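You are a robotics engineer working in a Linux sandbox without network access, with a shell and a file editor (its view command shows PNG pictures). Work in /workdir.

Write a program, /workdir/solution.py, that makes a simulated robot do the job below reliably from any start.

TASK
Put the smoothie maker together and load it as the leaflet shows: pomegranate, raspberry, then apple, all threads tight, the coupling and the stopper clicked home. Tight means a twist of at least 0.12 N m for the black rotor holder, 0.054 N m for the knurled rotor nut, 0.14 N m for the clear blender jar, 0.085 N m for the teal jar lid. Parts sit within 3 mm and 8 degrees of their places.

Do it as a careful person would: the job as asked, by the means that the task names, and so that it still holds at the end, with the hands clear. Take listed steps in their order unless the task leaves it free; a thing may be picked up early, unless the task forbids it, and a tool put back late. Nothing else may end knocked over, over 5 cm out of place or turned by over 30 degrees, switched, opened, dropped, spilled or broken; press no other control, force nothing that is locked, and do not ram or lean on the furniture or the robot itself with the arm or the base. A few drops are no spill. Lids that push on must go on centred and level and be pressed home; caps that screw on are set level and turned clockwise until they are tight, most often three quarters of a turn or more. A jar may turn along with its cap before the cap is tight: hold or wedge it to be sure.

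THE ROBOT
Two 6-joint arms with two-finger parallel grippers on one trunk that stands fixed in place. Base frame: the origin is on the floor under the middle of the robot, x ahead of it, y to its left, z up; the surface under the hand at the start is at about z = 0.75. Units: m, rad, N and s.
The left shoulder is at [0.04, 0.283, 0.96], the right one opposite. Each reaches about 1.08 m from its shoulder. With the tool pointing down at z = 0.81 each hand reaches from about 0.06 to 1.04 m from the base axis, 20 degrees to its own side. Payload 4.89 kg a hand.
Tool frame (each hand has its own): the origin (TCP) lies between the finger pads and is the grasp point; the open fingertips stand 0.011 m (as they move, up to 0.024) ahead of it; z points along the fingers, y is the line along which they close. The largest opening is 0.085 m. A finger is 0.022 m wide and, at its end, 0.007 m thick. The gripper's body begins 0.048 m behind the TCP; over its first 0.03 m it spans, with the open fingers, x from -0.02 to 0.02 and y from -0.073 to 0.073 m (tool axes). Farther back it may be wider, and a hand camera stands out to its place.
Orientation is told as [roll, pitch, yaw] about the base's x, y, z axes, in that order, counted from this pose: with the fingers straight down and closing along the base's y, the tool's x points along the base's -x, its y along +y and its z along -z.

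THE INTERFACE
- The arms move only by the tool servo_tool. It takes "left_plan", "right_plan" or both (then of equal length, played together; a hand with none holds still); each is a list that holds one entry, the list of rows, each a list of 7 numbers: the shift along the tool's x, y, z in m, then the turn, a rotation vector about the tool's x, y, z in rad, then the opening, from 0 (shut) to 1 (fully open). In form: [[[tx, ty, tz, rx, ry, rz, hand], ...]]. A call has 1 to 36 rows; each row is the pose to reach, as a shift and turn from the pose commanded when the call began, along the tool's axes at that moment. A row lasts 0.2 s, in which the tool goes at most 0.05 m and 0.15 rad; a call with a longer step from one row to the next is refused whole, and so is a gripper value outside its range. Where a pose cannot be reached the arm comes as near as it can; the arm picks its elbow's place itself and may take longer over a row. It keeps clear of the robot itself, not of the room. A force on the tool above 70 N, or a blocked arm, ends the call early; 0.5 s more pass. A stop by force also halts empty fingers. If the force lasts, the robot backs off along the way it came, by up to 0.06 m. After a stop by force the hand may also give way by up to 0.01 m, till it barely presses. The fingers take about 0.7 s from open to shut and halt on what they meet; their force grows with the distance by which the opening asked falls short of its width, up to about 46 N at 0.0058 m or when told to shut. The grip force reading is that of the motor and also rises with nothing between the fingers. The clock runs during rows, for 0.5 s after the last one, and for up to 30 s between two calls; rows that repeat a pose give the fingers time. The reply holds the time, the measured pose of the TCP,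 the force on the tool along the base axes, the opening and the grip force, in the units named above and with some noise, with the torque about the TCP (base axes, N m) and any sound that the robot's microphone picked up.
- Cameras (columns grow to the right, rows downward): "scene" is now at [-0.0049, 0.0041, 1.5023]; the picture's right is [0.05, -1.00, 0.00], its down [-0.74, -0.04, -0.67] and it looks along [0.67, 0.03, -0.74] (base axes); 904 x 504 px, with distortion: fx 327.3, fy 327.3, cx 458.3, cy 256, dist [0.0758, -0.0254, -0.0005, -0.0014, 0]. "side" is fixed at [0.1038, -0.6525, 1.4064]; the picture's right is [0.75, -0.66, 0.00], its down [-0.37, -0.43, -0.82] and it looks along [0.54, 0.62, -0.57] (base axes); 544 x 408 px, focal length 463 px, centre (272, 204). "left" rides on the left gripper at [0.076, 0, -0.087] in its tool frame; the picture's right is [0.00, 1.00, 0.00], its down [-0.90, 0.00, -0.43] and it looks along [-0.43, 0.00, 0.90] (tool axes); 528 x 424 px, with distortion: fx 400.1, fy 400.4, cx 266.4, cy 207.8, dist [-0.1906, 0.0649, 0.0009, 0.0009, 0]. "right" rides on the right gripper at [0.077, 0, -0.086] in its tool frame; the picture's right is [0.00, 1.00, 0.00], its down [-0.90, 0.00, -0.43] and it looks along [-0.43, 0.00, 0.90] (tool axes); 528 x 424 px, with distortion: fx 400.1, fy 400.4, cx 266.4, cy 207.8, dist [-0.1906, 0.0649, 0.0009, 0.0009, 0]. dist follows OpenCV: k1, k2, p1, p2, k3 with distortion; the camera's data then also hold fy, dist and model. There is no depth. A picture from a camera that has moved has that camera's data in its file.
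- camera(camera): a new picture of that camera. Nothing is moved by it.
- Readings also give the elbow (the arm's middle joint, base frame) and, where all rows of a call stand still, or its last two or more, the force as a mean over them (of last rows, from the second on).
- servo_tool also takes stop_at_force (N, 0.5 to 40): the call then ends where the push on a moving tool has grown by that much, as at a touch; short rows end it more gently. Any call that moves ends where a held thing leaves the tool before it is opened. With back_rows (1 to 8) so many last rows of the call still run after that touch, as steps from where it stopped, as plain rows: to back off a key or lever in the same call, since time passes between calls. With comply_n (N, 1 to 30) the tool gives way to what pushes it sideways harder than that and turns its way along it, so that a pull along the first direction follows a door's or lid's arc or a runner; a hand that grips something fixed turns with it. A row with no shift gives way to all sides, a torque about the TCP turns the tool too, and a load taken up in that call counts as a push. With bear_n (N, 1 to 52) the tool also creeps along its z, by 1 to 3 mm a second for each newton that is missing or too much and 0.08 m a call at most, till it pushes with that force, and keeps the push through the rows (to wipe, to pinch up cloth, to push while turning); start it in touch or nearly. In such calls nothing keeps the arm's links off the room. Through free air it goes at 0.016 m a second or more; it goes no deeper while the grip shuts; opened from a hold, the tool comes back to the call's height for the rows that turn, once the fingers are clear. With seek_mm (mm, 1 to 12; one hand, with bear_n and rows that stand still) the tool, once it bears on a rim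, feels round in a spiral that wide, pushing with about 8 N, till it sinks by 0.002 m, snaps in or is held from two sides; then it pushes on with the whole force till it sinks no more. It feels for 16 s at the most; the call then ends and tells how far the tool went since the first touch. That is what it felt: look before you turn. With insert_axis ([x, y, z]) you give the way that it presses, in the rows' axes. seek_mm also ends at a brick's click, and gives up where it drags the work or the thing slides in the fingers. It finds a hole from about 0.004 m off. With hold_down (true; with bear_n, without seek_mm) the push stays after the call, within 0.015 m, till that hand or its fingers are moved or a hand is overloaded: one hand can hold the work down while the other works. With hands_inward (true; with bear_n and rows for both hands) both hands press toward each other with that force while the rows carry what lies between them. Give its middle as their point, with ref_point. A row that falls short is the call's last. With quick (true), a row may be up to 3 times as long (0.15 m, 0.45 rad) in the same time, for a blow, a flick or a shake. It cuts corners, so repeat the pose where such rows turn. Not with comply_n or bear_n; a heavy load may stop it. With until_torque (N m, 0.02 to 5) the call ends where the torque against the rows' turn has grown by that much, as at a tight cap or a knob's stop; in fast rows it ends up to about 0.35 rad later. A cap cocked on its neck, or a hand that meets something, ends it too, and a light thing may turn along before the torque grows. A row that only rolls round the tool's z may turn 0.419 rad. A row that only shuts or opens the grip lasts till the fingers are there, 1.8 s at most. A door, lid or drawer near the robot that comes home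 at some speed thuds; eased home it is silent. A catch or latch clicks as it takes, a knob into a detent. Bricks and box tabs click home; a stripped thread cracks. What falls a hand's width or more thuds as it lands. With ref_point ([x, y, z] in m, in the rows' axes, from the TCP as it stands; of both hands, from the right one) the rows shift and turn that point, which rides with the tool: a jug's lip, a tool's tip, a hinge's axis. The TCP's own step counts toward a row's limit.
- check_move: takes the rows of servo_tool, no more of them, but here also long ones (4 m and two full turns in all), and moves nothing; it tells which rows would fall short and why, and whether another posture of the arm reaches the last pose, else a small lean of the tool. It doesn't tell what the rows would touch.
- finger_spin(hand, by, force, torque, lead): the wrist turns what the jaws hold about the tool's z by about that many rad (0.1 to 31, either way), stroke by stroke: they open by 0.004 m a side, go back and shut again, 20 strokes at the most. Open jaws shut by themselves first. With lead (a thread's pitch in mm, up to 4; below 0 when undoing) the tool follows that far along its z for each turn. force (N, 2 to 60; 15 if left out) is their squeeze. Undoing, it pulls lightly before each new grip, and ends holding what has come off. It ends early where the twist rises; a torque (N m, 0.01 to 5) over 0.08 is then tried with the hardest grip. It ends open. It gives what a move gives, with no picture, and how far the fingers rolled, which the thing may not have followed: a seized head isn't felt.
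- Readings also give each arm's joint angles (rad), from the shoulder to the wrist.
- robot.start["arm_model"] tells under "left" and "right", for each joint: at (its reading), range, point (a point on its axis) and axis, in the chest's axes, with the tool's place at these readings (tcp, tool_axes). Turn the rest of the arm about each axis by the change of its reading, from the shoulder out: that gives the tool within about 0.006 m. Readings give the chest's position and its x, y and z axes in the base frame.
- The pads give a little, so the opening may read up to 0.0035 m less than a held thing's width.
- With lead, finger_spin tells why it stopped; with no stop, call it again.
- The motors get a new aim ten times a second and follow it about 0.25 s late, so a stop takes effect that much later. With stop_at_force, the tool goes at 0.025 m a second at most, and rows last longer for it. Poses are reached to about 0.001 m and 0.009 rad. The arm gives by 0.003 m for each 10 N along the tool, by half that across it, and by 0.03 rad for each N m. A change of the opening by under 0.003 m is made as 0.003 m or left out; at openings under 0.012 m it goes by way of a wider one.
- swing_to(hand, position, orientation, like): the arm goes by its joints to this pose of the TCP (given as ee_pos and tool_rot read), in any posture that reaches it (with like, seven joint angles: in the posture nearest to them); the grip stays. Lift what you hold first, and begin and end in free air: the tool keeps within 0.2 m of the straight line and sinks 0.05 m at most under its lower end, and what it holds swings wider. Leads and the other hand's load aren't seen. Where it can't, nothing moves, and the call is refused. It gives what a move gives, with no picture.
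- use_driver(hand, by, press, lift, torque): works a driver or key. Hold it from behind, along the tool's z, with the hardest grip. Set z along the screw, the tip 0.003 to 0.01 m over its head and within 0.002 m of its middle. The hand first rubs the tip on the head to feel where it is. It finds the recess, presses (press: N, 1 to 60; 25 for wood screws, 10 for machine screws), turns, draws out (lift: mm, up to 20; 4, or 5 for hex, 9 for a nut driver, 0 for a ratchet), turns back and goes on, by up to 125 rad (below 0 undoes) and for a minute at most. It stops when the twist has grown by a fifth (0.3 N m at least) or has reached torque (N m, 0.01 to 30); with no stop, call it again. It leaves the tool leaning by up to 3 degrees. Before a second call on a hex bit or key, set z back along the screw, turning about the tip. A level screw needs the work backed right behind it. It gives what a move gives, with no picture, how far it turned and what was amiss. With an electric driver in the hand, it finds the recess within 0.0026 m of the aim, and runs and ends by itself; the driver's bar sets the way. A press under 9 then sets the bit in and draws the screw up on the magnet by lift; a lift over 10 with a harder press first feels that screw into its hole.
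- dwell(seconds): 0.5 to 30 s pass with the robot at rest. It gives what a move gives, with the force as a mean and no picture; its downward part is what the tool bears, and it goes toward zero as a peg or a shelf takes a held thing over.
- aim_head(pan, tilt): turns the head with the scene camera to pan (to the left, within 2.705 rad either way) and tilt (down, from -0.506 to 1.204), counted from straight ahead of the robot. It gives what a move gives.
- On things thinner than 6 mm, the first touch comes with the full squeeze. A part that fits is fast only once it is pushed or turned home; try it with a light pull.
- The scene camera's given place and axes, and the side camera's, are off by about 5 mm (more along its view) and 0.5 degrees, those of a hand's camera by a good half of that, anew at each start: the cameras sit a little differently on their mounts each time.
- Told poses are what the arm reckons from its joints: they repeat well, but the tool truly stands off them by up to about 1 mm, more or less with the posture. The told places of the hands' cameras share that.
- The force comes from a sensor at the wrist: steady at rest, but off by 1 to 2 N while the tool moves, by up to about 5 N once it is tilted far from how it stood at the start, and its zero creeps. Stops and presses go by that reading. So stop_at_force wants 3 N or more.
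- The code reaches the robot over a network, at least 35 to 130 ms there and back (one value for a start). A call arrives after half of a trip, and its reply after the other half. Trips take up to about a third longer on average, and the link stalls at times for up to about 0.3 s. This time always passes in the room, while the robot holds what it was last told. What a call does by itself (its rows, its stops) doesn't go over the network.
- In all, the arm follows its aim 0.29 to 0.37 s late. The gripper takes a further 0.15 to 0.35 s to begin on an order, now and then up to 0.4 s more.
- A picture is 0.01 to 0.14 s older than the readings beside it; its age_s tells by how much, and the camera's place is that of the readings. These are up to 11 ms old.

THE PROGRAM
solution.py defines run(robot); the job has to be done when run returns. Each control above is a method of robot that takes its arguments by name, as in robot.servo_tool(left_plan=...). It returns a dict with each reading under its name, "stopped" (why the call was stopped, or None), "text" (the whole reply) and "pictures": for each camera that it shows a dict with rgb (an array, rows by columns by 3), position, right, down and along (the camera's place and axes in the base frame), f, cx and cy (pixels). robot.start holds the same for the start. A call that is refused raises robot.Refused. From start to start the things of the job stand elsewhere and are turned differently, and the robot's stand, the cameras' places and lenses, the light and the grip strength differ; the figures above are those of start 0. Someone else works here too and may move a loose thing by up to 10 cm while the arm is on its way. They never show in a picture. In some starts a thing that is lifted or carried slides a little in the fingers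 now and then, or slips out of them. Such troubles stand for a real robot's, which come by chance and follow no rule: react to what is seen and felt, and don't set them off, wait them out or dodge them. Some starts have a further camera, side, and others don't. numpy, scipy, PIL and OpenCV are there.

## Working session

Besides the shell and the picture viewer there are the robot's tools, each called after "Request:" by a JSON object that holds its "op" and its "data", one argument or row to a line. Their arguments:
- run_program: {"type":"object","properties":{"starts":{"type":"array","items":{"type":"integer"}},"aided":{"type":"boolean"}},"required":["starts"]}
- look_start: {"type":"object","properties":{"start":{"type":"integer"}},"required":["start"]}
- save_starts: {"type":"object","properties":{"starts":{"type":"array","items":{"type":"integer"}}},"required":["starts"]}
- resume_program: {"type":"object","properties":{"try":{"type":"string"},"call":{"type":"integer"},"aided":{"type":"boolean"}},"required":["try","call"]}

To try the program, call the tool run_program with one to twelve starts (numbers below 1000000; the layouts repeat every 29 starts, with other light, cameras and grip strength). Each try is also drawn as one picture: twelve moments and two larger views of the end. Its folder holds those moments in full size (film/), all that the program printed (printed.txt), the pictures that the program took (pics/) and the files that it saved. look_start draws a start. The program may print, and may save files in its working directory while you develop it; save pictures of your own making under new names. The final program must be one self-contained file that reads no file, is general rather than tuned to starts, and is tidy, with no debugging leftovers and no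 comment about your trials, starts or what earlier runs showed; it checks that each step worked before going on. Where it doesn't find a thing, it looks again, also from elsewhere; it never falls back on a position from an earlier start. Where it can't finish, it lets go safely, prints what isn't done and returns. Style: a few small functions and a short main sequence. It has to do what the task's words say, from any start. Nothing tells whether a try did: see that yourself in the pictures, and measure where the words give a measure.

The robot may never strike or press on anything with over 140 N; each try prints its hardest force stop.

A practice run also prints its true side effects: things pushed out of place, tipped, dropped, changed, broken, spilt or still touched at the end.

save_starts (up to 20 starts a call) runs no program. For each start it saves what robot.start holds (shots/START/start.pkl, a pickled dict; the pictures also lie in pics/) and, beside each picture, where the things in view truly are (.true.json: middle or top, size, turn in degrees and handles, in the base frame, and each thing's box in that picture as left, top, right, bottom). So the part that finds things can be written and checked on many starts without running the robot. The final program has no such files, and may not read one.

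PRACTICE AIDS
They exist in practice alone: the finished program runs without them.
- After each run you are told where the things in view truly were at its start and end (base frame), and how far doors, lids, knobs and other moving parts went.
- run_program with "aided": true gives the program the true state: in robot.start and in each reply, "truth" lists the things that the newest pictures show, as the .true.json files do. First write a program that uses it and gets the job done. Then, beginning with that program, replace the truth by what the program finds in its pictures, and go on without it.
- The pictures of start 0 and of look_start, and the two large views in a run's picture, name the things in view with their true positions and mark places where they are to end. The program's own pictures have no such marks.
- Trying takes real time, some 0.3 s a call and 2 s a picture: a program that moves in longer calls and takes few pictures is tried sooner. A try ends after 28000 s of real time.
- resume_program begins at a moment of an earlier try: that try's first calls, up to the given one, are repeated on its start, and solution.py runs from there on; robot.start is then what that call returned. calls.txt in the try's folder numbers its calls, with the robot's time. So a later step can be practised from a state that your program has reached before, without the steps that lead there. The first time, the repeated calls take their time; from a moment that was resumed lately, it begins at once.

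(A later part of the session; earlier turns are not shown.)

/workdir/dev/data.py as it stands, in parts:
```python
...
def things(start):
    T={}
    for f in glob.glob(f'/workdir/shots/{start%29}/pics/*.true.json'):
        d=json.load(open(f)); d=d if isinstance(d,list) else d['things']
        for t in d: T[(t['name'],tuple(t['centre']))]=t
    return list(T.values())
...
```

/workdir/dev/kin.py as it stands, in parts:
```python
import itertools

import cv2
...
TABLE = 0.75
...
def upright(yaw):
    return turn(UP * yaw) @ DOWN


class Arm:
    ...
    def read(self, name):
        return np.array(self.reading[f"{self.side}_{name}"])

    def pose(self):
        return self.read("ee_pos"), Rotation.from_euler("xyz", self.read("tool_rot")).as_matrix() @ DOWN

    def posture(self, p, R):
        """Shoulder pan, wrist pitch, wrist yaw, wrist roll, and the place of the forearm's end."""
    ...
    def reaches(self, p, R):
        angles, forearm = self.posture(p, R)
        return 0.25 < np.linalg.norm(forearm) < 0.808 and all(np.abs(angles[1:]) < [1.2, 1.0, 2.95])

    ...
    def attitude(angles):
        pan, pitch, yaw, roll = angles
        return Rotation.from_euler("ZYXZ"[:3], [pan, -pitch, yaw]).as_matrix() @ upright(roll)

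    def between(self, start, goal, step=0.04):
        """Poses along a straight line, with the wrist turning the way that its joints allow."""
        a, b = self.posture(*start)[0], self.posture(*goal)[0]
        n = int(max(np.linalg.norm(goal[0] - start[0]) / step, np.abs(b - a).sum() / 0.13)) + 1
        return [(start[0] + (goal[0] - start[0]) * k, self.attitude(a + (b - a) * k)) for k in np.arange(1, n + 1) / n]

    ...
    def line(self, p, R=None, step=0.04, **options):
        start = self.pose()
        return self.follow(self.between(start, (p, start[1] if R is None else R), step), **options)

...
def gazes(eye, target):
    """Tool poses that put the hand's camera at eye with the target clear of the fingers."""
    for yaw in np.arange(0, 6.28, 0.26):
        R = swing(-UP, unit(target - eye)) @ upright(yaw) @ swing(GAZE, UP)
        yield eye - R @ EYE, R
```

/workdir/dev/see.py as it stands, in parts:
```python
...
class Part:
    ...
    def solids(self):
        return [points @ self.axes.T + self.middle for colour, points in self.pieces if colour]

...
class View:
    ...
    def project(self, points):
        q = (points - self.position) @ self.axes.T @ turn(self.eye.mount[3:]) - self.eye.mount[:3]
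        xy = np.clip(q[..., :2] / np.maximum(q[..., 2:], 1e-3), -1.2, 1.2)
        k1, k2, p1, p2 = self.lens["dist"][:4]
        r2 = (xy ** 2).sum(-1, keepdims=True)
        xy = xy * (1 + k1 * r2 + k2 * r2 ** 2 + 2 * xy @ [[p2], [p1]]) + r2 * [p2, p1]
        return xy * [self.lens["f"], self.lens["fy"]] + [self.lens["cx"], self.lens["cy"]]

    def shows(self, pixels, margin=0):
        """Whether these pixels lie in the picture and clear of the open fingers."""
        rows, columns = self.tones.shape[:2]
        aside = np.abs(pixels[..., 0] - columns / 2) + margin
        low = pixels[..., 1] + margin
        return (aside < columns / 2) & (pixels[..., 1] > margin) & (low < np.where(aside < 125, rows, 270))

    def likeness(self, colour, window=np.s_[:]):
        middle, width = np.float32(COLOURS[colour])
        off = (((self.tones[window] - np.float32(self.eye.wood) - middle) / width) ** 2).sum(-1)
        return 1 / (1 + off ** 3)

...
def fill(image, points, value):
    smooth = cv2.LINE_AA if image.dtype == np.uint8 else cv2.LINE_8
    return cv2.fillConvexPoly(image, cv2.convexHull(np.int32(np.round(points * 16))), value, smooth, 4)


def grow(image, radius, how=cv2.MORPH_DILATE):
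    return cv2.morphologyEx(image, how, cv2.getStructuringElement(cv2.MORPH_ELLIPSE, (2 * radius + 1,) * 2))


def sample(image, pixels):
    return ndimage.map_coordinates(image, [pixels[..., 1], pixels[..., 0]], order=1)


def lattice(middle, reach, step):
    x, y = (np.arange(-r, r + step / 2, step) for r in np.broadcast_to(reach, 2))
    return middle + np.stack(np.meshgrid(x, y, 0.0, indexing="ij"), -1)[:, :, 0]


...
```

```bash
cd /workdir; cat dev/data.py dev/t1.py dev/t2.py dev/t3.py; cat lib0.py; cat body.py; cat mont.py
```

```text
import json,glob,cv2,numpy as np,pickle,os,re
KEY={'base':'motor base','ring':'sealing ring','rotor':'steel rotor','pomegranate':'pomegranate puck','raspberry':'raspberry puck','apple':'apple puck','coupling':'coupling','holder':'holder','nut':'rotor nut','jar':'blender jar','lid':'jar lid','stopper':'stopper','plate':'white plate','board':'drying board'}
def load(f):
    d=json.load(open(f[:-4]+'.json')); d['rgb']=cv2.imread(f)[:,:,::-1].copy(); d['side']='left' if 'left' in os.path.basename(f) else 'right'; d['file']=f; return d
def pics(run): return [load(f) for f in sorted(glob.glob(run+'/pics/*.png')) if not os.path.basename(f).startswith('000') and ('left' in os.path.basename(f) or 'right' in os.path.basename(f))]
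def things(start):
    T={}
    for f in glob.glob(f'/workdir/shots/{start%29}/pics/*.true.json'):
        d=json.load(open(f)); d=d if isinstance(d,list) else d['things']
        for t in d: T[(t['name'],tuple(t['centre']))]=t
    return list(T.values())
def truth(start):
    return {k:t for t in things(start) for k,n in KEY.items() if n in t['name']}
def proj(d,P):
    q=(P-np.array(d['position']))@np.array([d['right'],d['down'],d['along']]).T
    x,y=q[:,0]/q[:,2],q[:,1]/q[:,2]; r=x*x+y*y; k=d['dist']; s=1+k[0]*r+k[1]*r*r
    return np.c_[d['cx']+d['f']*(x*s+2*k[2]*x*y+k[3]*(r+2*x*x)), d['cy']+d['fy']*(y*s+k[2]*(r+2*y*y)+2*k[3]*x*y)]
import sys,time; sys.path.insert(0,'/workdir/dev')
from data import *
from see import *
def views(run):
    P=pics(run); E={s:Eye() for s in('left','right')}; V=[View(d,E[d['side']]) for d in P]
    for s in E: E[s].balance([v for v in V if v.eye is E[s]])
    return V
if __name__=='__main__':
    V=views('runs/026_start'+sys.argv[1]); t=[]
    for i in (2,3,8,10):
        v=V[i]; row=[v.lens['rgb']]+[np.uint8(255*v.likeness(c))[...,None].repeat(3,2) for c in sys.argv[2].split(',')]
        t.append(np.hstack(row))
    im=np.vstack(t); s=1600/im.shape[1]; cv2.imwrite('v/a.png',cv2.resize(im[:,:,::-1],None,fx=s,fy=s,interpolation=cv2.INTER_AREA))
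import sys,time; sys.path.insert(0,'/workdir/dev')
from t1 import *
import pickle
for run in sys.argv[1:]:
    st=int(run.split('start')[1]); T=truth(st); V=views(run); t0=time.time(); o=f'{st}: '; K=kit()
    S=[]
    for n in ('coupling','lid','raspberry','pomegranate','holder','stopper'):
        p=K[n]; s,p.middle,p.axes=search(p,V,False); S.append((p,V))
    E=list({id(v.eye):v.eye for v in V}.values()); calibrate(E,S); taken=[]
    for n in ('base','coupling','lid','raspberry','pomegranate','apple','ring','holder','stopper','jar','nut','rotor','plate','board'):
        part=K[n]; R=[search(part,V,ly,taken if n not in('plate','board') else ()) for ly in ([False,True] if n=='jar' else [False])]
        s,part.middle,part.axes=max(R,key=lambda r:r[0]); taken.append(part)
        s2=search(part,V,part.axes[2,2]<0.5,taken)[0]
        if n in T:
            d=(part.middle-np.array(T[n]['centre']))*1000; e=np.hypot(*d[:2])
            o+=f"{n[:4]} {'!!' if e>8 else ''}{e:.0f}{'z%.0f'%d[2] if abs(d[2])>1.5 and n!='board' else ''}|{s*100:.0f}/{s2*100:.0f} "
        else: o+=f"{n[:4]} ?|{s*100:.0f}/{s2*100:.0f} "
    pickle.dump((K,[e.mount for e in E]),open(f'/tmp/k{st}.pkl','wb'))
    print(o,f'{time.time()-t0:.0f}s',flush=True)
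import sys,time; sys.path.insert(0,'/workdir/dev')
from t1 import *
from bench import *
import pickle
tiles=[]
for run in sys.argv[1:]:
    st=int(run.split('start')[1]); T=truth(st); V=views(run); K0,M=pickle.load(open(f'/tmp/k{st}.pkl','rb')); K=kit()
    for e,m in zip(list({id(v.eye):v.eye for v in V}.values()),M): e.mount=m
    for n in K: K[n].middle,K[n].axes=K0[n].middle,K0[n].axes
    if st==14: s,K['jar'].middle,K['jar'].axes=search(K['jar'],V,False); print(s,K['jar'].middle)
    if st in(3,14): s,K['rotor'].middle,K['rotor'].axes=search(K['rotor'],V,False,[K['nut']]); print(s,K['rotor'].middle)
    for n in('plate','jar','base'): s,K[n].middle,K[n].axes=refine(K[n],V,K[n].middle,K[n].axes,[K[n].middle[2]])
    d=K['rotor'].middle-K['ring'].middle; K['board'].axes=turn(UP*np.arctan2(d[1],d[0])); K['board'].middle=np.append((K['ring'].middle+d/2)[:2],TABLE+0.007)
    B=Bench(V,K.values()); H=B.with_things(K.values())
    im=cv2.applyColorMap(np.uint8(np.sqrt(H/0.28)*255),cv2.COLORMAP_JET)[::-1,::-1][30:560,130:700].copy(); cv2.putText(im,str(st),(5,25),0,1,(255,255,255),2); tiles.append(cv2.resize(im,None,fx=0.7,fy=0.7))
cv2.imwrite('v/a.png',np.vstack([np.hstack(tiles[i:i+4]) for i in range(0,len(tiles),4)]))
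import numpy as np, cv2, json, pickle, time
from scipy.spatial.transform import Rotation as Rot
R0=np.diag([-1.,1,-1])
def rpy2R(r): return Rot.from_euler('xyz',r).as_matrix()@R0
def R2rpy(R): return Rot.from_matrix(R@R0).as_euler('xyz').tolist()
def down(yaw=0,pitch=0,roll=0): return rpy2R([roll,pitch,yaw])
class B:
    def __init__(s,robot):
        s.r=robot; s.last=robot.start; s.g={'left':1.,'right':1.}; s.truth={}; s.note(robot.start); s.n=0
    def note(s,rep):
        if 'left_ee_pos' in rep: s.last=rep
        for t in rep.get('truth',[]) or []: s.truth[t['name']]=t
        return rep
    def pose(s,h): return np.array(s.last[h+'_ee_pos']),rpy2R(s.last[h+'_tool_rot'])
    def rows(s,h,p,R,g=None,step=0.04,rstep=0.13):
        p0,Rc=s.pose(h); g=s.g[h] if g is None else g
        d=Rc.T@(np.array(p)-p0); w=Rot.from_matrix(Rc.T@R).as_rotvec()
        n=max(1,int(np.ceil(max(np.linalg.norm(d)/step,np.linalg.norm(w)/rstep))))
        return [[*(d*k/n),*(w*k/n),g] for k in range(1,n+1)]
    def servo(s,h,rows,**kw):
        rows=[[float(x) for x in r] for r in rows]
        s.g[h]=rows[-1][6]
        return s.note(s.r.servo_tool(**{h+'_plan':[rows]},**kw))
    def move(s,h,p,R,g=None,step=0.04,rstep=0.13,**kw):
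        while True:
            rows=s.rows(h,p,R,g,step,rstep)
            rep=s.servo(h,rows[:36],**kw)
            if len(rows)<=36 or rep['stopped']: return rep
    def grip(s,h,g): return s.servo(h,[[0,0,0,0,0,0,g]])
    def cam(s,c):
        return s.note(s.r.camera(camera=c))['pictures'][c]
    def show(s,h,tag=''):
        l=s.last
        print(tag,'t',l['t'],np.round(l[h+'_ee_pos'],4),np.round(l[h+'_tool_rot'],3),'F',l[h+'_ft_force'],'T',l[h+'_wrist_torque'],'w',l[h+'_gripper_width'],'gf',l[h+'_finger_force'],'stop',l['stopped'])
    def aim(s,h,target,dist,yaw=0,elev=90):
        """camera looks at target from dist, with elevation in deg"""
        R=down(yaw,np.radians(elev-64.5))
        al=R@np.array([-0.43,0,0.903]); c=np.array(target)-al*dist
        return c-R@np.array([0.076,0,-0.087]),R
    def snap(s,h,name):
        cv2.imwrite(f'my_{name}.png',s.cam(h)['rgb'][::-1,::-1,::-1])
    def rest(s,h,tag='rest'):
        s.note(s.r.dwell(seconds=0.5)); s.show(h,tag)
    def extra(s):
        k=[l for l in s.last['text'].split('\n') if not l.startswith(('left','right','chest','head','t:'))]
        if k: print('   >>',k)
    def tr(s,*names):
        for t in s.truth.values():
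            if any(n in t['name'] for n in names): print('   T',t['name'],t['centre'],t['yaw'],t['tilt'],t['foot_top_z'])
    def at(s,n): return np.array([t['centre'] for k,t in s.truth.items() if n in k][0])
    def go(s,h,p,R,g=None):
        s.move(h,p,R,g); s.move(h,p,R,g)
    def pick(s,h,xy,tipz,w,R,g=0,wide=0.02):
        z=tipz+tip(w); s.go(h,[*xy,z+0.06],R,g=min(1,(w+wide)/0.085)); s.go(h,[*xy,z],R); s.grip(h,g); s.show(h,'gripped')
def tip(w): return np.interp(w,[0,0.02,0.03,0.046,0.059,0.07,0.085],[0.0241,0.0241,0.0236,0.0217,0.019,0.0162,0.0109])
def curve(b,h,name,n,d=0.15,lead=0.004,lim=0.6,g=0):
    for k in range(n):
        b.servo(h,[[0,0,lead*d/6.283,0,0,d,g]]+[[0,0,lead*d/6.283,0,0,d,g]]*3); l=b.last
        print(k,'z',l[h+'_ee_pos'][2],'yaw',l[h+'_tool_rot'][2],'F',l[h+'_ft_force'],'T',l[h+'_wrist_torque'],l[h+'_gripper_width'],end=' '); b.extra(); print()
        if k%5==4: b.cam(h); b.tr(name,'motor')
        if abs(l[h+'_wrist_torque'][2])>lim or l["%s joints allow a turn about the tool's z of"%h][0]<0.3: break
def roll(b,h,a):
    n=max(1,int(np.ceil(abs(a)/0.4))); b.servo(h,[[0,0,0,0,0,a*k/n,b.g[h]] for k in range(1,n+1)])
class Log:
    def __init__(s,r): s._r=r; s.start=r.start; s.Refused=r.Refused; s.f=open('log.txt','w',buffering=1); s.n=0
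    def __getattr__(s,name):
        fn=getattr(s._r,name)
        def call(**kw):
            rep=fn(**kw); s.n+=1
            hs=[h for h in ('left','right') if h+'_plan' in kw or kw.get('hand')==h] or (['left','right'] if name=='dwell' else [])
            o=' '.join(f'{k}={v}' for k,v in kw.items() if not k.endswith('_plan') and k not in('position','orientation','like'))
            ln=f'{s.n} {name[:6]} {o} '
            if 't' in rep:
                ln+=f"t{rep['t']} "
                for h in hs:
                    if h+'_plan' in kw: ln+=f"n{len(kw[h+'_plan'][0])} g{kw[h+'_plan'][0][-1][6]*85:.0f} "
                    ln+=f"{h[0].upper()} {rep[h+'_ee_pos']} {rep[h+'_tool_rot']} F{rep[h+'_ft_force']} T{rep[h+'_wrist_torque']} w{rep[h+'_gripper_width']} gf{rep[h+'_finger_force']} ".replace(', ',',')
                ln+=str([l[:150] for l in rep['text'].split('\n') if not l.startswith(('left','right','chest','head','t:'))] or '')
            elif name=='check_move': ln+=rep['text']
            s.f.write(ln+'\n'); return rep
        return call
def brief(b,h,tag,name):
    b.cam(h); t=[t for k,t in b.truth.items() if name in k][0]; l=b.last
    print(tag,'z',l[h+'_ee_pos'][2],'w',l[h+'_gripper_width'],'gf',l[h+'_finger_force'],'Fz',l[h+'_ft_force'][2],'|',t['centre'],t['tilt'],(l['stopped'] or '')[28:55])
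def brief(b,h,tag,name):
    b.cam(h); t=[t for k,t in b.truth.items() if name in k][0]; l=b.last
    print(tag,'t',l['t'],'z',l[h+'_ee_pos'][2],'yaw',l[h+'_tool_rot'][2],'w',l[h+'_gripper_width'],'F',l[h+'_ft_force'],'Tz',l[h+'_wrist_torque'][2],'|',t['centre'],t['tilt'],t['yaw'],[x[:160] for x in l['text'].split('\n') if not x.startswith(('left','right','chest','head','t:'))] or '')
def br2(b,h,tag=''):
    l=b.last
    print(tag,'z',l[h+'_ee_pos'][2],'q',l[h+'_joint angles'][6],'w',l[h+'_gripper_width'],'F',l[h+'_ft_force'],'Tz',l[h+'_wrist_torque'][2],[x[:100] for x in l['text'].split('\n') if not x.startswith(('left','right','chest','head','t:'))] or '')
UP=np.array([0,0,1.])
def ik(h,p,R):
    sg=1 if h=='left' else -1
    W=np.array(p)-0.242*R[:,2]-[0.06,0.42*sg,0.96]; rho=np.hypot(W[0],W[1])
    phi=np.arctan2(W[1],W[0])+np.arcsin(0.134*sg/rho)
    u=np.array([np.cos(phi),np.sin(phi),0]); n=np.cross(UP,u); z=R[:,2]
    gam=np.arcsin(z@n); beta=np.arctan2(z@u,-z[2]); v=np.cos(beta)*u+np.sin(beta)*UP
    psi=np.arctan2(R[:,0]@np.cross(z,v),-R[:,0]@v)
    J=W-0.1*v
    return np.array([phi,J@u,J[2],beta,gam,psi])
def fk(h,q):
    sg=1 if h=='left' else -1
    phi,a,hh,beta,gam,psi=q
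    u=np.array([np.cos(phi),np.sin(phi),0]); n=np.cross(UP,u); v=np.cos(beta)*u+np.sin(beta)*UP
    z=np.cos(gam)*(np.sin(beta)*u-np.cos(beta)*UP)+np.sin(gam)*n
    x=-np.cos(psi)*v+np.sin(psi)*np.cross(z,v)
    return np.array([0.06,0.42*sg,0.96])+a*u+hh*UP-0.134*sg*n+0.1*v+0.242*z, np.c_[x,np.cross(z,x),z]
def jmove(b,h,p,R,g=None):
    g=b.g[h] if g is None else g
    q0=ik(h,*b.pose(h)); q1=ik(h,p,R)

    (pa,Ra)=b.pose(h); n=2
    while True:
        P=[fk(h,q0+(q1-q0)*k/n) for k in range(n+1)]
        if all(np.linalg.norm(P[k+1][0]-P[k][0])<0.04 and Rot.from_matrix(P[k][1].T@P[k+1][1]).magnitude()<0.13 for k in range(n)): break
        n+=1
    P=P[1:]
    while P:
        pa,Ra=b.pose(h); seg=P[:20]; P=P[20:]
        b.servo(h,[[*(Ra.T@(pp-pa)),*Rot.from_matrix(Ra.T@RR).as_rotvec(),g] for pp,RR in seg])
    b.move(h,p,R)
def run(robot):
    arms=[Arm(robot,s) for s in ('left','right')]
    for a in arms:
        p,R=a.pose(); a.line(np.array([p[0],p[1],1.1])); a.line(np.array([0.4,0.5*a.sign,1.1]),upright(0))
    robot.camera(camera='scene')
    for a in arms:
        for x,y in [(0.48,0.36),(0.48,0.12),(0.72,0.12),(0.94,0.12),(0.94,0.36),(0.72,0.36)]:
            eye=np.array([x,y*a.sign,1.2]); roll=a.posture(*a.pose())[0][3]
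            opts=[o for o in gazes(eye,eye*[1,1,0]) if a.reaches(*o)]
            o=min(opts,key=lambda o:abs(a.posture(*o)[0][3]-roll))
            s=a.line(*o); robot.camera(camera=a.side)
            if s: print(x,y,s)
        a.line(np.array([0.4,0.5*a.sign,1.1]),upright(0))
import cv2,numpy as np,sys,os
# mont.py out cols scale files...
out=sys.argv[1]; cols=int(sys.argv[2]); sc=float(sys.argv[3]); fs=sys.argv[4:]
ims=[]
for f in fs:
    im=cv2.imread(f); im=cv2.resize(im,None,fx=sc,fy=sc,interpolation=cv2.INTER_CUBIC if sc>=1 else cv2.INTER_AREA)
    cv2.putText(im,os.path.basename(f)[:-4],(5,15),0,0.5,(0,255,255),1); ims.append(im)
H=max(i.shape[0] for i in ims); W=max(i.shape[1] for i in ims)
ims=[cv2.copyMakeBorder(i,0,H-i.shape[0],0,W-i.shape[1],0) for i in ims]
while len(ims)%cols: ims.append(ims[0]*0)
cv2.imwrite(out,np.vstack([np.hstack(ims[i:i+cols]) for i in range(0,len(ims),cols)]))
```

View /workdir/start0/pics/000_side.png

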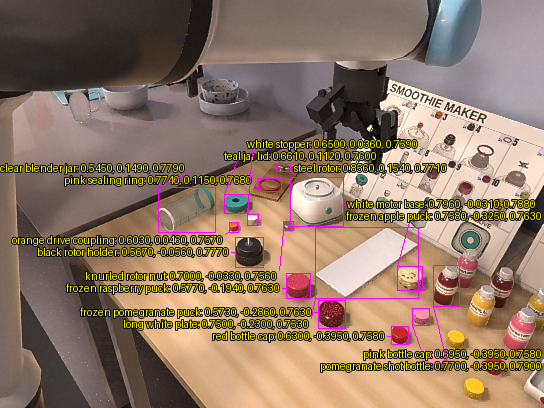

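```bash
cd /workdir; cat lay.py; ls v | head -50; ls runs/025_start0 runs/026_start3; python3 -c "
import sys; sys.path.insert(0,'dev')
from data import *
for t in things(0): print(t)
"; which python3; python3 --version
```

```text
import json,glob,pickle,numpy as np
names=None
for s in range(29):
    T={}
    for f in glob.glob(f'shots/{s}/pics/*.true.json'):
        for t in json.load(open(f))['things']: T[t['name']]=t
    st=pickle.load(open(f'shots/{s}/start.pkl','rb'))
    print(s, list(st['pictures'].keys()), np.round(st['left_ee_pos'],2), np.round(st['right_ee_pos'],2))
    print('   ', ' | '.join(f"{k.split()[-1] if 'puck' not in k else k.split()[1]} {t['centre'][0]:.2f},{t['centre'][1]:.2f},{t['centre'][2]:.3f} y{t['yaw']:.0f}" + (f" t{t['tilt']}" if t['tilt'] else '') for k,t in T.items() if 'bottle' not in k))
a.png
b.png
m0.png
m12.png
m18.png
m24.png
m6.png
runs/025_start0:
calls.txt
film
film.png
log.txt
my_l2.png
my_s0.png
my_s1.png
my_s2.png
my_s3.png
my_sh.png
my_sh1.png
my_top.png
pics
printed.txt
solution.py

runs/026_start3:
calls.txt
film
film.png
pics
printed.txt
solution.py
{'name': 'white motor base', 'centre': [0.796, -0.031, 0.788], 'size': [0.11, 0.11, 0.076], 'yaw': -14.0, 'tilt': 0, 'foot_top_z': [0.75, 0.826], 'box': [6, 234, 117, 343]}
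{'name': 'pink sealing ring', 'centre': [0.774, 0.115, 0.768], 'size': [0.059, 0.059, 0.005], 'yaw': -65.0, 'tilt': 0, 'foot_top_z': [0.766, 0.771], 'box': [157, 247, 210, 293]}
{'name': 'steel rotor', 'centre': [0.856, 0.154, 0.771], 'size': [0.04, 0.04, 0.01], 'yaw': -65.0, 'tilt': 0, 'foot_top_z': [0.766, 0.776], 'box': [207, 316, 237, 340]}
{'name': 'frozen pomegranate puck', 'centre': [0.573, -0.286, 0.763], 'size': [0.046, 0.046, 0.026], 'yaw': -83.0, 'tilt': 0, 'foot_top_z': [0.75, 0.776]}
{'name': 'frozen raspberry puck', 'centre': [0.577, -0.194, 0.763], 'size': [0.046, 0.046, 0.026], 'yaw': 115.0, 'tilt': 0, 'foot_top_z': [0.75, 0.776]}
{'name': 'frozen apple puck', 'centre': [0.758, -0.325, 0.763], 'size': [0.046, 0.046, 0.026], 'yaw': -37.0, 'tilt': 0, 'foot_top_z': [0.75, 0.776]}
{'name': 'orange drive coupling', 'centre': [0.603, 0.046, 0.757], 'size': [0.021, 0.021, 0.014], 'yaw': 169.0, 'tilt': 0, 'foot_top_z': [0.75, 0.764], 'box': [90, 105, 116, 129]}
{'name': 'black rotor holder', 'centre': [0.567, -0.056, 0.777], 'size': [0.059, 0.059, 0.055], 'yaw': -66.0, 'tilt': 0, 'foot_top_z': [0.75, 0.805], 'box': [-10, 52, 36, 119]}
{'name': 'knurled rotor nut', 'centre': [0.7, -0.033, 0.756], 'size': [0.021, 0.021, 0.012], 'yaw': 110.0, 'tilt': 0, 'foot_top_z': [0.75, 0.762], 'box': [39, 195, 61, 217]}
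{'name': 'clear blender jar', 'centre': [0.545, 0.149, 0.779], 'size': [0.059, 0.059, 0.122], 'yaw': -173.0, 'tilt': 90, 'foot_top_z': [0.75, 0.809], 'box': [145, -23, 244, 132]}
{'name': 'teal jar lid', 'centre': [0.661, 0.112, 0.76], 'size': [0.059, 0.059, 0.021], 'yaw': 171.0, 'tilt': 0, 'foot_top_z': [0.75, 0.771], 'box': [141, 144, 202, 203]}
{'name': 'white stopper', 'centre': [0.65, 0.036, 0.759], 'size': [0.025, 0.025, 0.018], 'yaw': -17.0, 'tilt': 0, 'foot_top_z': [0.75, 0.768], 'box': [84, 150, 112, 177]}
{'name': 'long white plate', 'centre': [0.75, -0.23, 0.753], 'size': [0.085, 0.24, 0.007], 'yaw': -90.0, 'tilt': 0, 'foot_top_z': [0.75, 0.757]}
{'name': 'red bottle cap', 'centre': [0.63, -0.395, 0.758], 'size': [0.028, 0.028, 0.016], 'yaw': -90.0, 'tilt': 0, 'foot_top_z': [0.75, 0.766]}
{'name': 'pink bottle cap', 'centre': [0.695, -0.395, 0.758], 'size': [0.028, 0.028, 0.016], 'yaw': -90.0, 'tilt': 0, 'foot_top_z': [0.75, 0.766]}
{'name': 'pomegranate shot bottle', 'centre': [0.77, -0.395, 0.79], 'size': [0.036, 0.036, 0.08], 'yaw': -90.0, 'tilt': 0, 'foot_top_z': [0.75, 0.83]}
/bin/python3
Python 3.13.15
```

```bash
cd /workdir; for r in runs/0{03,04,05,06,07,08,09,10,11,12,13,14,15,16,17,18,19,20,21,22,23,24,25}_start0; do echo -n "$r: "; ls $r | grep my_ | tr '\n' ' '; ls $r/pics | grep -c png; done
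```

```text
runs/003_start0: 9
runs/004_start0: my_base.png my_base2.png my_coup.png my_h0.png my_holder.png my_holder2.png my_jar.png my_jar2.png my_leaf.png my_lid.png my_nut.png my_ring.png my_ring2.png my_rotor.png my_rotor2.png 19
runs/005_start0: my_g0.03_.png my_g0.06_.png my_g0.085_.png my_g0.png my_g0_.png 9
runs/006_start0: my_c0.png my_c1.png my_c2.png my_c3.png my_c4.png my_h0.png my_h1.png my_h2.png my_h3.png my_h4.png 14
runs/007_start0: 3
runs/008_start0: 9
runs/009_start0: my_r0.052_.png my_r0.055_.png my_r0.058_.png my_r0.062_.png my_r0.png my_r1.png my_r2.png 8
runs/010_start0: my_r0.052_.png my_r0.055_.png my_r0.058_.png my_r0.062_.png my_r0.png my_r1.png my_r2.png 15
runs/011_start0: my_r0.04_.png my_r0.04_0.054.png my_r0.04_0.0575.png my_r0.057_.png my_r0.058_.png my_r0.05_.png my_r0.05_0.054.png my_r0.05_0.0575.png 13
runs/012_start0: my_l1.png my_l2.png my_l3.png my_l4.png my_l5.png my_l6.png my_s0.png my_s1.png my_s2.png my_s3.png my_s4.png my_s5.png my_s6.png 14
runs/013_start0: my_l0.png my_l1.png my_l2.png my_s0.png my_s1.png my_s2.png my_s3.png my_s4.png my_s5.png my_s6.png my_s7.png 12
runs/014_start0: my_l0.png my_l1.png my_l2.png my_s0.png my_s1.png my_s2.png my_s3.png my_s4.png my_s5.png my_s6.png my_s7.png 12
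runs/015_start0: my_l0.png my_l1.png my_l2.png my_s0.png my_s1.png my_s2.png my_s3.png my_s4.png my_s5.png my_s6.png my_s7.png 12
runs/016_start0: my_w.png 35
runs/017_start0: my_l0.png my_l1.png my_l2.png my_l3.png my_s0.png my_s1.png my_s2.png my_s3.png my_s4.png my_s5.png my_s6.png my_s7.png 28
runs/018_start0: 17
runs/019_start0: 5
runs/020_start0: my_l0.png my_l1.png my_l2.png my_s0.png my_s1.png my_s2.png my_s3.png 21
runs/021_start0: my_s3.png 21
runs/022_start0: 7
runs/023_start0: my_h0.png my_h1.png my_h2.png my_i0.png my_i1.png my_i2.png my_j0.png my_j1.png my_j2.png my_o0.png my_o1.png my_o2.png my_s0.png my_u0.png my_u1.png my_u2.png 28
runs/024_start0: my_h0.png my_i0.png my_j0.png my_l0.png my_l1.png my_l2.png my_lh.png my_lh1.png my_o0.png my_u0.png 25
runs/025_start0: my_l2.png my_s0.png my_s1.png my_s2.png my_s3.png my_sh.png my_sh1.png my_top.png 26
```

```bash
cd /workdir; python3 mont.py v/a.png 4 0.75 runs/004_start0/my_base.png runs/004_start0/my_base2.png runs/006_start0/my_c0.png runs/006_start0/my_c2.png runs/006_start0/my_h0.png runs/006_start0/my_h1.png runs/020_start0/my_l0.png runs/020_start0/my_l2.png runs/023_start0/my_o0.png runs/023_start0/my_u0.png runs/023_start0/my_j0.png runs/023_start0/my_i0.png runs/024_start0/my_l0.png runs/024_start0/my_lh.png runs/025_start0/my_sh.png runs/025_start0/my_top.png
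```

```text
(no output)
```

View /workdir/v/a.png

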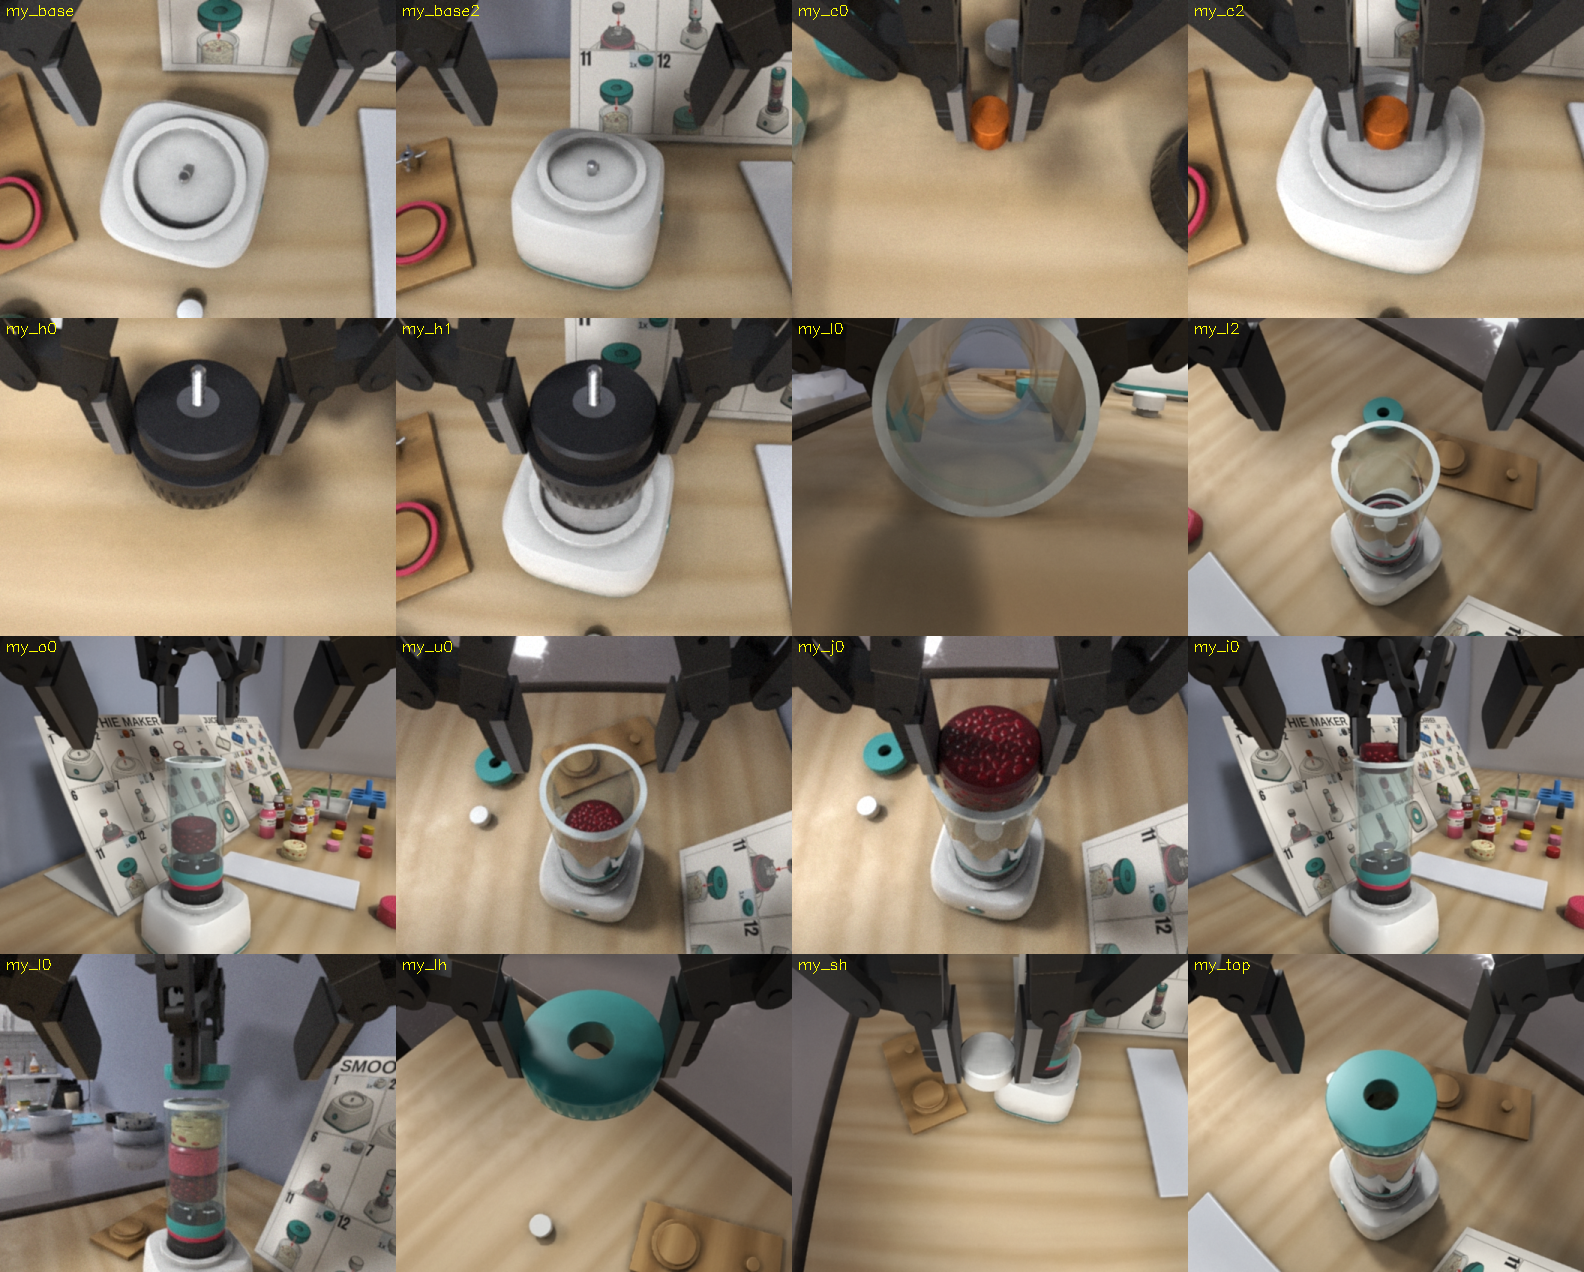

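```bash
cd /workdir; python3 - <<'E'
import re
s=open('dev/kin.py').read()
s=s.replace('"ZYXZ"[:3]','"ZYX"').replace('0.25 < np.linalg.norm(forearm)','0.33 < np.linalg.norm(forearm)')
s=s.replace("import itertools\n","import collections\nimport itertools\n")
open('dev/kin.py','w').write(s)
E
cat > dev/bench.py <<'E'
from see import *
#---
CELL = 0.002
SPOTS = lattice(np.array([0.7, 0.0, TABLE]), (0.6, 0.8), CELL)


def cells(points):
    """Column and row in the map for each point."""
    return (points[..., 1::-1] - SPOTS[0, 0, 1::-1]) / CELL


def beneath(image, points):
    column, row = np.moveaxis(np.int32(cells(points).round()), -1, 0)
    return image[..., row.clip(0, SPOTS.shape[0] - 1), column.clip(0, SPOTS.shape[1] - 1)]


def stamp(heights, things):
    heights = heights.copy()
    for solid in sorted((solid for thing in things for solid in thing.solids()), key=lambda solid: solid[:, 2].max()):
        np.maximum(heights, fill(np.zeros_like(heights), cells(solid), solid[:, 2].max() - TABLE), out=heights)
    return heights


def chart(views, things):
    """Where the table's top is, and how high everything stands on it that is no part of the job."""
    bare, odd, white = np.zeros((3, *SPOTS.shape[:2]), bool)
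    for view in views:
        pixels = view.project(SPOTS)
        known = np.zeros(view.tones.shape[:2], np.float32)
        for solid in (solid for thing in things for solid in thing.solids()):
            fill(known, view.project(solid), 1)
        seen = view.shows(pixels, 2)
        unknown = seen & (sample(grow(known, 5), pixels) < 0.5)
        bare |= seen & (sample(view.likeness("wood"), pixels) > 0.5)
        white |= unknown & (sample(view.likeness("white"), pixels) > 0.5)
        odd |= unknown
    wood = grow(np.uint8(bare), 5, cv2.MORPH_OPEN)
    top = grow(fill(np.zeros(bare.shape, np.float32), np.argwhere(wood)[:, ::-1], 1), 6, cv2.MORPH_ERODE) > 0
    clutter = grow(grow(np.uint8(top & odd & ~bare), 2, cv2.MORPH_CLOSE), 4, cv2.MORPH_OPEN) > 0
    # Wide white things are the leaflets, which lean back from their front edges.
    sheets = grow(grow(np.uint8(clutter & white), 8, cv2.MORPH_CLOSE), 14, cv2.MORPH_OPEN)
    slope = np.zeros(bare.shape, np.float32)
    for row in range(1, len(slope)):
        slope[row] = (slope[row - 1] + 2 * CELL) * ((sheets[row] > 0) | (slope[row - 1] > 0) & (wood[row] == 0))
    return top, np.maximum(np.float32(0.085) * (clutter & (grow(slope, 4) == 0)), cv2.dilate(slope.clip(0, 0.28), np.ones((9, 15))))


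class Room:
    """Tells how well the arm, and what it holds, keep off everything on the table."""

    MARGINS = (0.002, 0.004, 0.008, 0.014)

    def __init__(self, heights):
        self.near = np.array([grow(heights + margin * (heights > 0.017), round(margin / CELL)) for margin in self.MARGINS])
        self.wide = cv2.dilate(heights, np.ones((51, 51)))

    def margin(self, arm, poses, shape):
        """How many of the margins the shape, given in the tool's axes, keeps in all poses; -1 where the arm can't go."""
        if not all(arm.reaches(*pose) for pose in poses):
            return -1
        links = np.vstack([arm.links(*pose) for pose in poses])
        if (links[:, 2] < TABLE + 0.065 + beneath(self.wide, links)).any():
            return -1
        points = np.vstack([shape @ R.T + p for p, R in poses])
        return int((points[:, 2] > TABLE + beneath(self.near, points)).all(1).sum())
E
cat > body.py <<'E'
def run(robot):
    arms=[Arm(robot,s) for s in ('left','right')]
    for a in arms:
        p,R=a.pose(); a.line(np.array([p[0],p[1],1.12])); a.line(np.array([0.32,0.62*a.sign,1.12]),upright(0))
    for a in arms:
        for x,y in [(0.46,0.31),(0.46,0.1),(0.62,0.1),(0.78,0.1),(0.92,0.1),(0.92,0.31),(0.78,0.31),(0.62,0.31)]:
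            eye=np.array([x,y*a.sign,1.2]); roll=a.posture(*a.pose())[0][3]
            opts=[o for o in gazes(eye,np.array([x+0.06*(x>0.9),y*a.sign,TABLE])) if a.reaches(*o)]
            o=min(opts,key=lambda o:abs(o[1][0,1])+0.1*abs(a.posture(*o)[0][3]-roll))
            s=a.line(*o); robot.camera(camera=a.side)
            if s: print(x,y,s)
        a.line(np.array([0.32,0.62*a.sign,1.12]),upright(0))
E
cat dev/kin.py body.py > solution.py
python3 - <<'E'
import sys; sys.path.insert(0,'dev')
from kin import *
class R: start={}
for side in('left','right'):
    a=Arm(R,side); pose=(np.array([0.32,0.62*a.sign,1.12]),upright(0)); print(a.reaches(*pose),a.posture(*pose)); 
    for x,y in [(0.46,0.31),(0.46,0.1),(0.62,0.1),(0.78,0.1),(0.92,0.1),(0.92,0.31),(0.78,0.31),(0.62,0.31)]:
            eye=np.array([x,y*a.sign,1.2]); roll=a.posture(*pose)[0][3]
            opts=[o for o in gazes(eye,np.array([x+0.06*(x>0.9),y*a.sign,TABLE])) if a.reaches(*o)]
            if not opts: print(x,y,'none'); continue
            o=min(opts,key=lambda o:abs(o[1][0,1])+0.1*abs(a.posture(*o)[0][3]-roll))
            print(x,y,len(opts),o[0].round(3),a.posture(*o)[0].round(2),o[1][0,1].round(2),all(a.reaches(*q) for q in a.between(pose,o))); pose=o
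E
```

```text
True (array([ 1.07651252,  0.        ,  0.        , -1.07651252]), array([0.0945985 , 0.17553891, 0.402     ]))
0.46 0.31 24 [0.506 0.31  1.094] [ 0.05 -0.3   0.01 -0.04] 0.0 True
0.46 0.1 23 [0.506 0.1   1.094] [-0.33 -0.29 -0.1   0.32] 0.0 True
0.62 0.1 24 [0.666 0.1   1.094] [-0.26 -0.29 -0.08  0.25] 0.0 True
0.78 0.1 13 [0.734 0.101 1.094] [-0.29  0.29  0.08 -2.89] -0.02 True
0.92 0.1 7 [0.888 0.101 1.089] [-0.24  0.43  0.1  -2.94] -0.02 True
0.92 0.31 10 [0.889 0.299 1.089] [-0.01  0.43  0.07 -2.91] 0.23 True
0.78 0.31 17 [0.735 0.299 1.094] [-0.01  0.3   0.07 -2.91] 0.24 True
0.62 0.31 24 [0.575 0.299 1.094] [-0.01  0.3   0.07 -2.9 ] 0.24 True
True (array([-1.07651252,  0.        ,  0.        ,  1.07651252]), array([ 0.0945985 , -0.17553891,  0.402     ]))
0.46 0.31 24 [ 0.506 -0.31   1.094] [-0.05 -0.3  -0.01  0.04] 0.0 True
0.46 0.1 24 [ 0.506 -0.1    1.094] [ 0.33 -0.29  0.1  -0.32] 0.0 True
0.62 0.1 24 [ 0.666 -0.1    1.094] [ 0.26 -0.29  0.08 -0.25] 0.0 True
0.78 0.1 13 [ 0.734 -0.099  1.094] [ 0.29  0.29 -0.09  2.84] -0.02 True
0.92 0.1 7 [ 0.888 -0.099  1.089] [ 0.25  0.42 -0.11  2.89] -0.02 True
0.92 0.31 9 [ 0.89  -0.297  1.089] [ 0.01  0.42 -0.09  2.86] -0.28 True
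0.78 0.31 17 [ 0.735 -0.297  1.094] [ 0.01  0.29 -0.09  2.86] -0.28 True
0.62 0.31 24 [ 0.575 -0.297  1.094] [ 0.02  0.29 -0.09  2.85] -0.28 True
```

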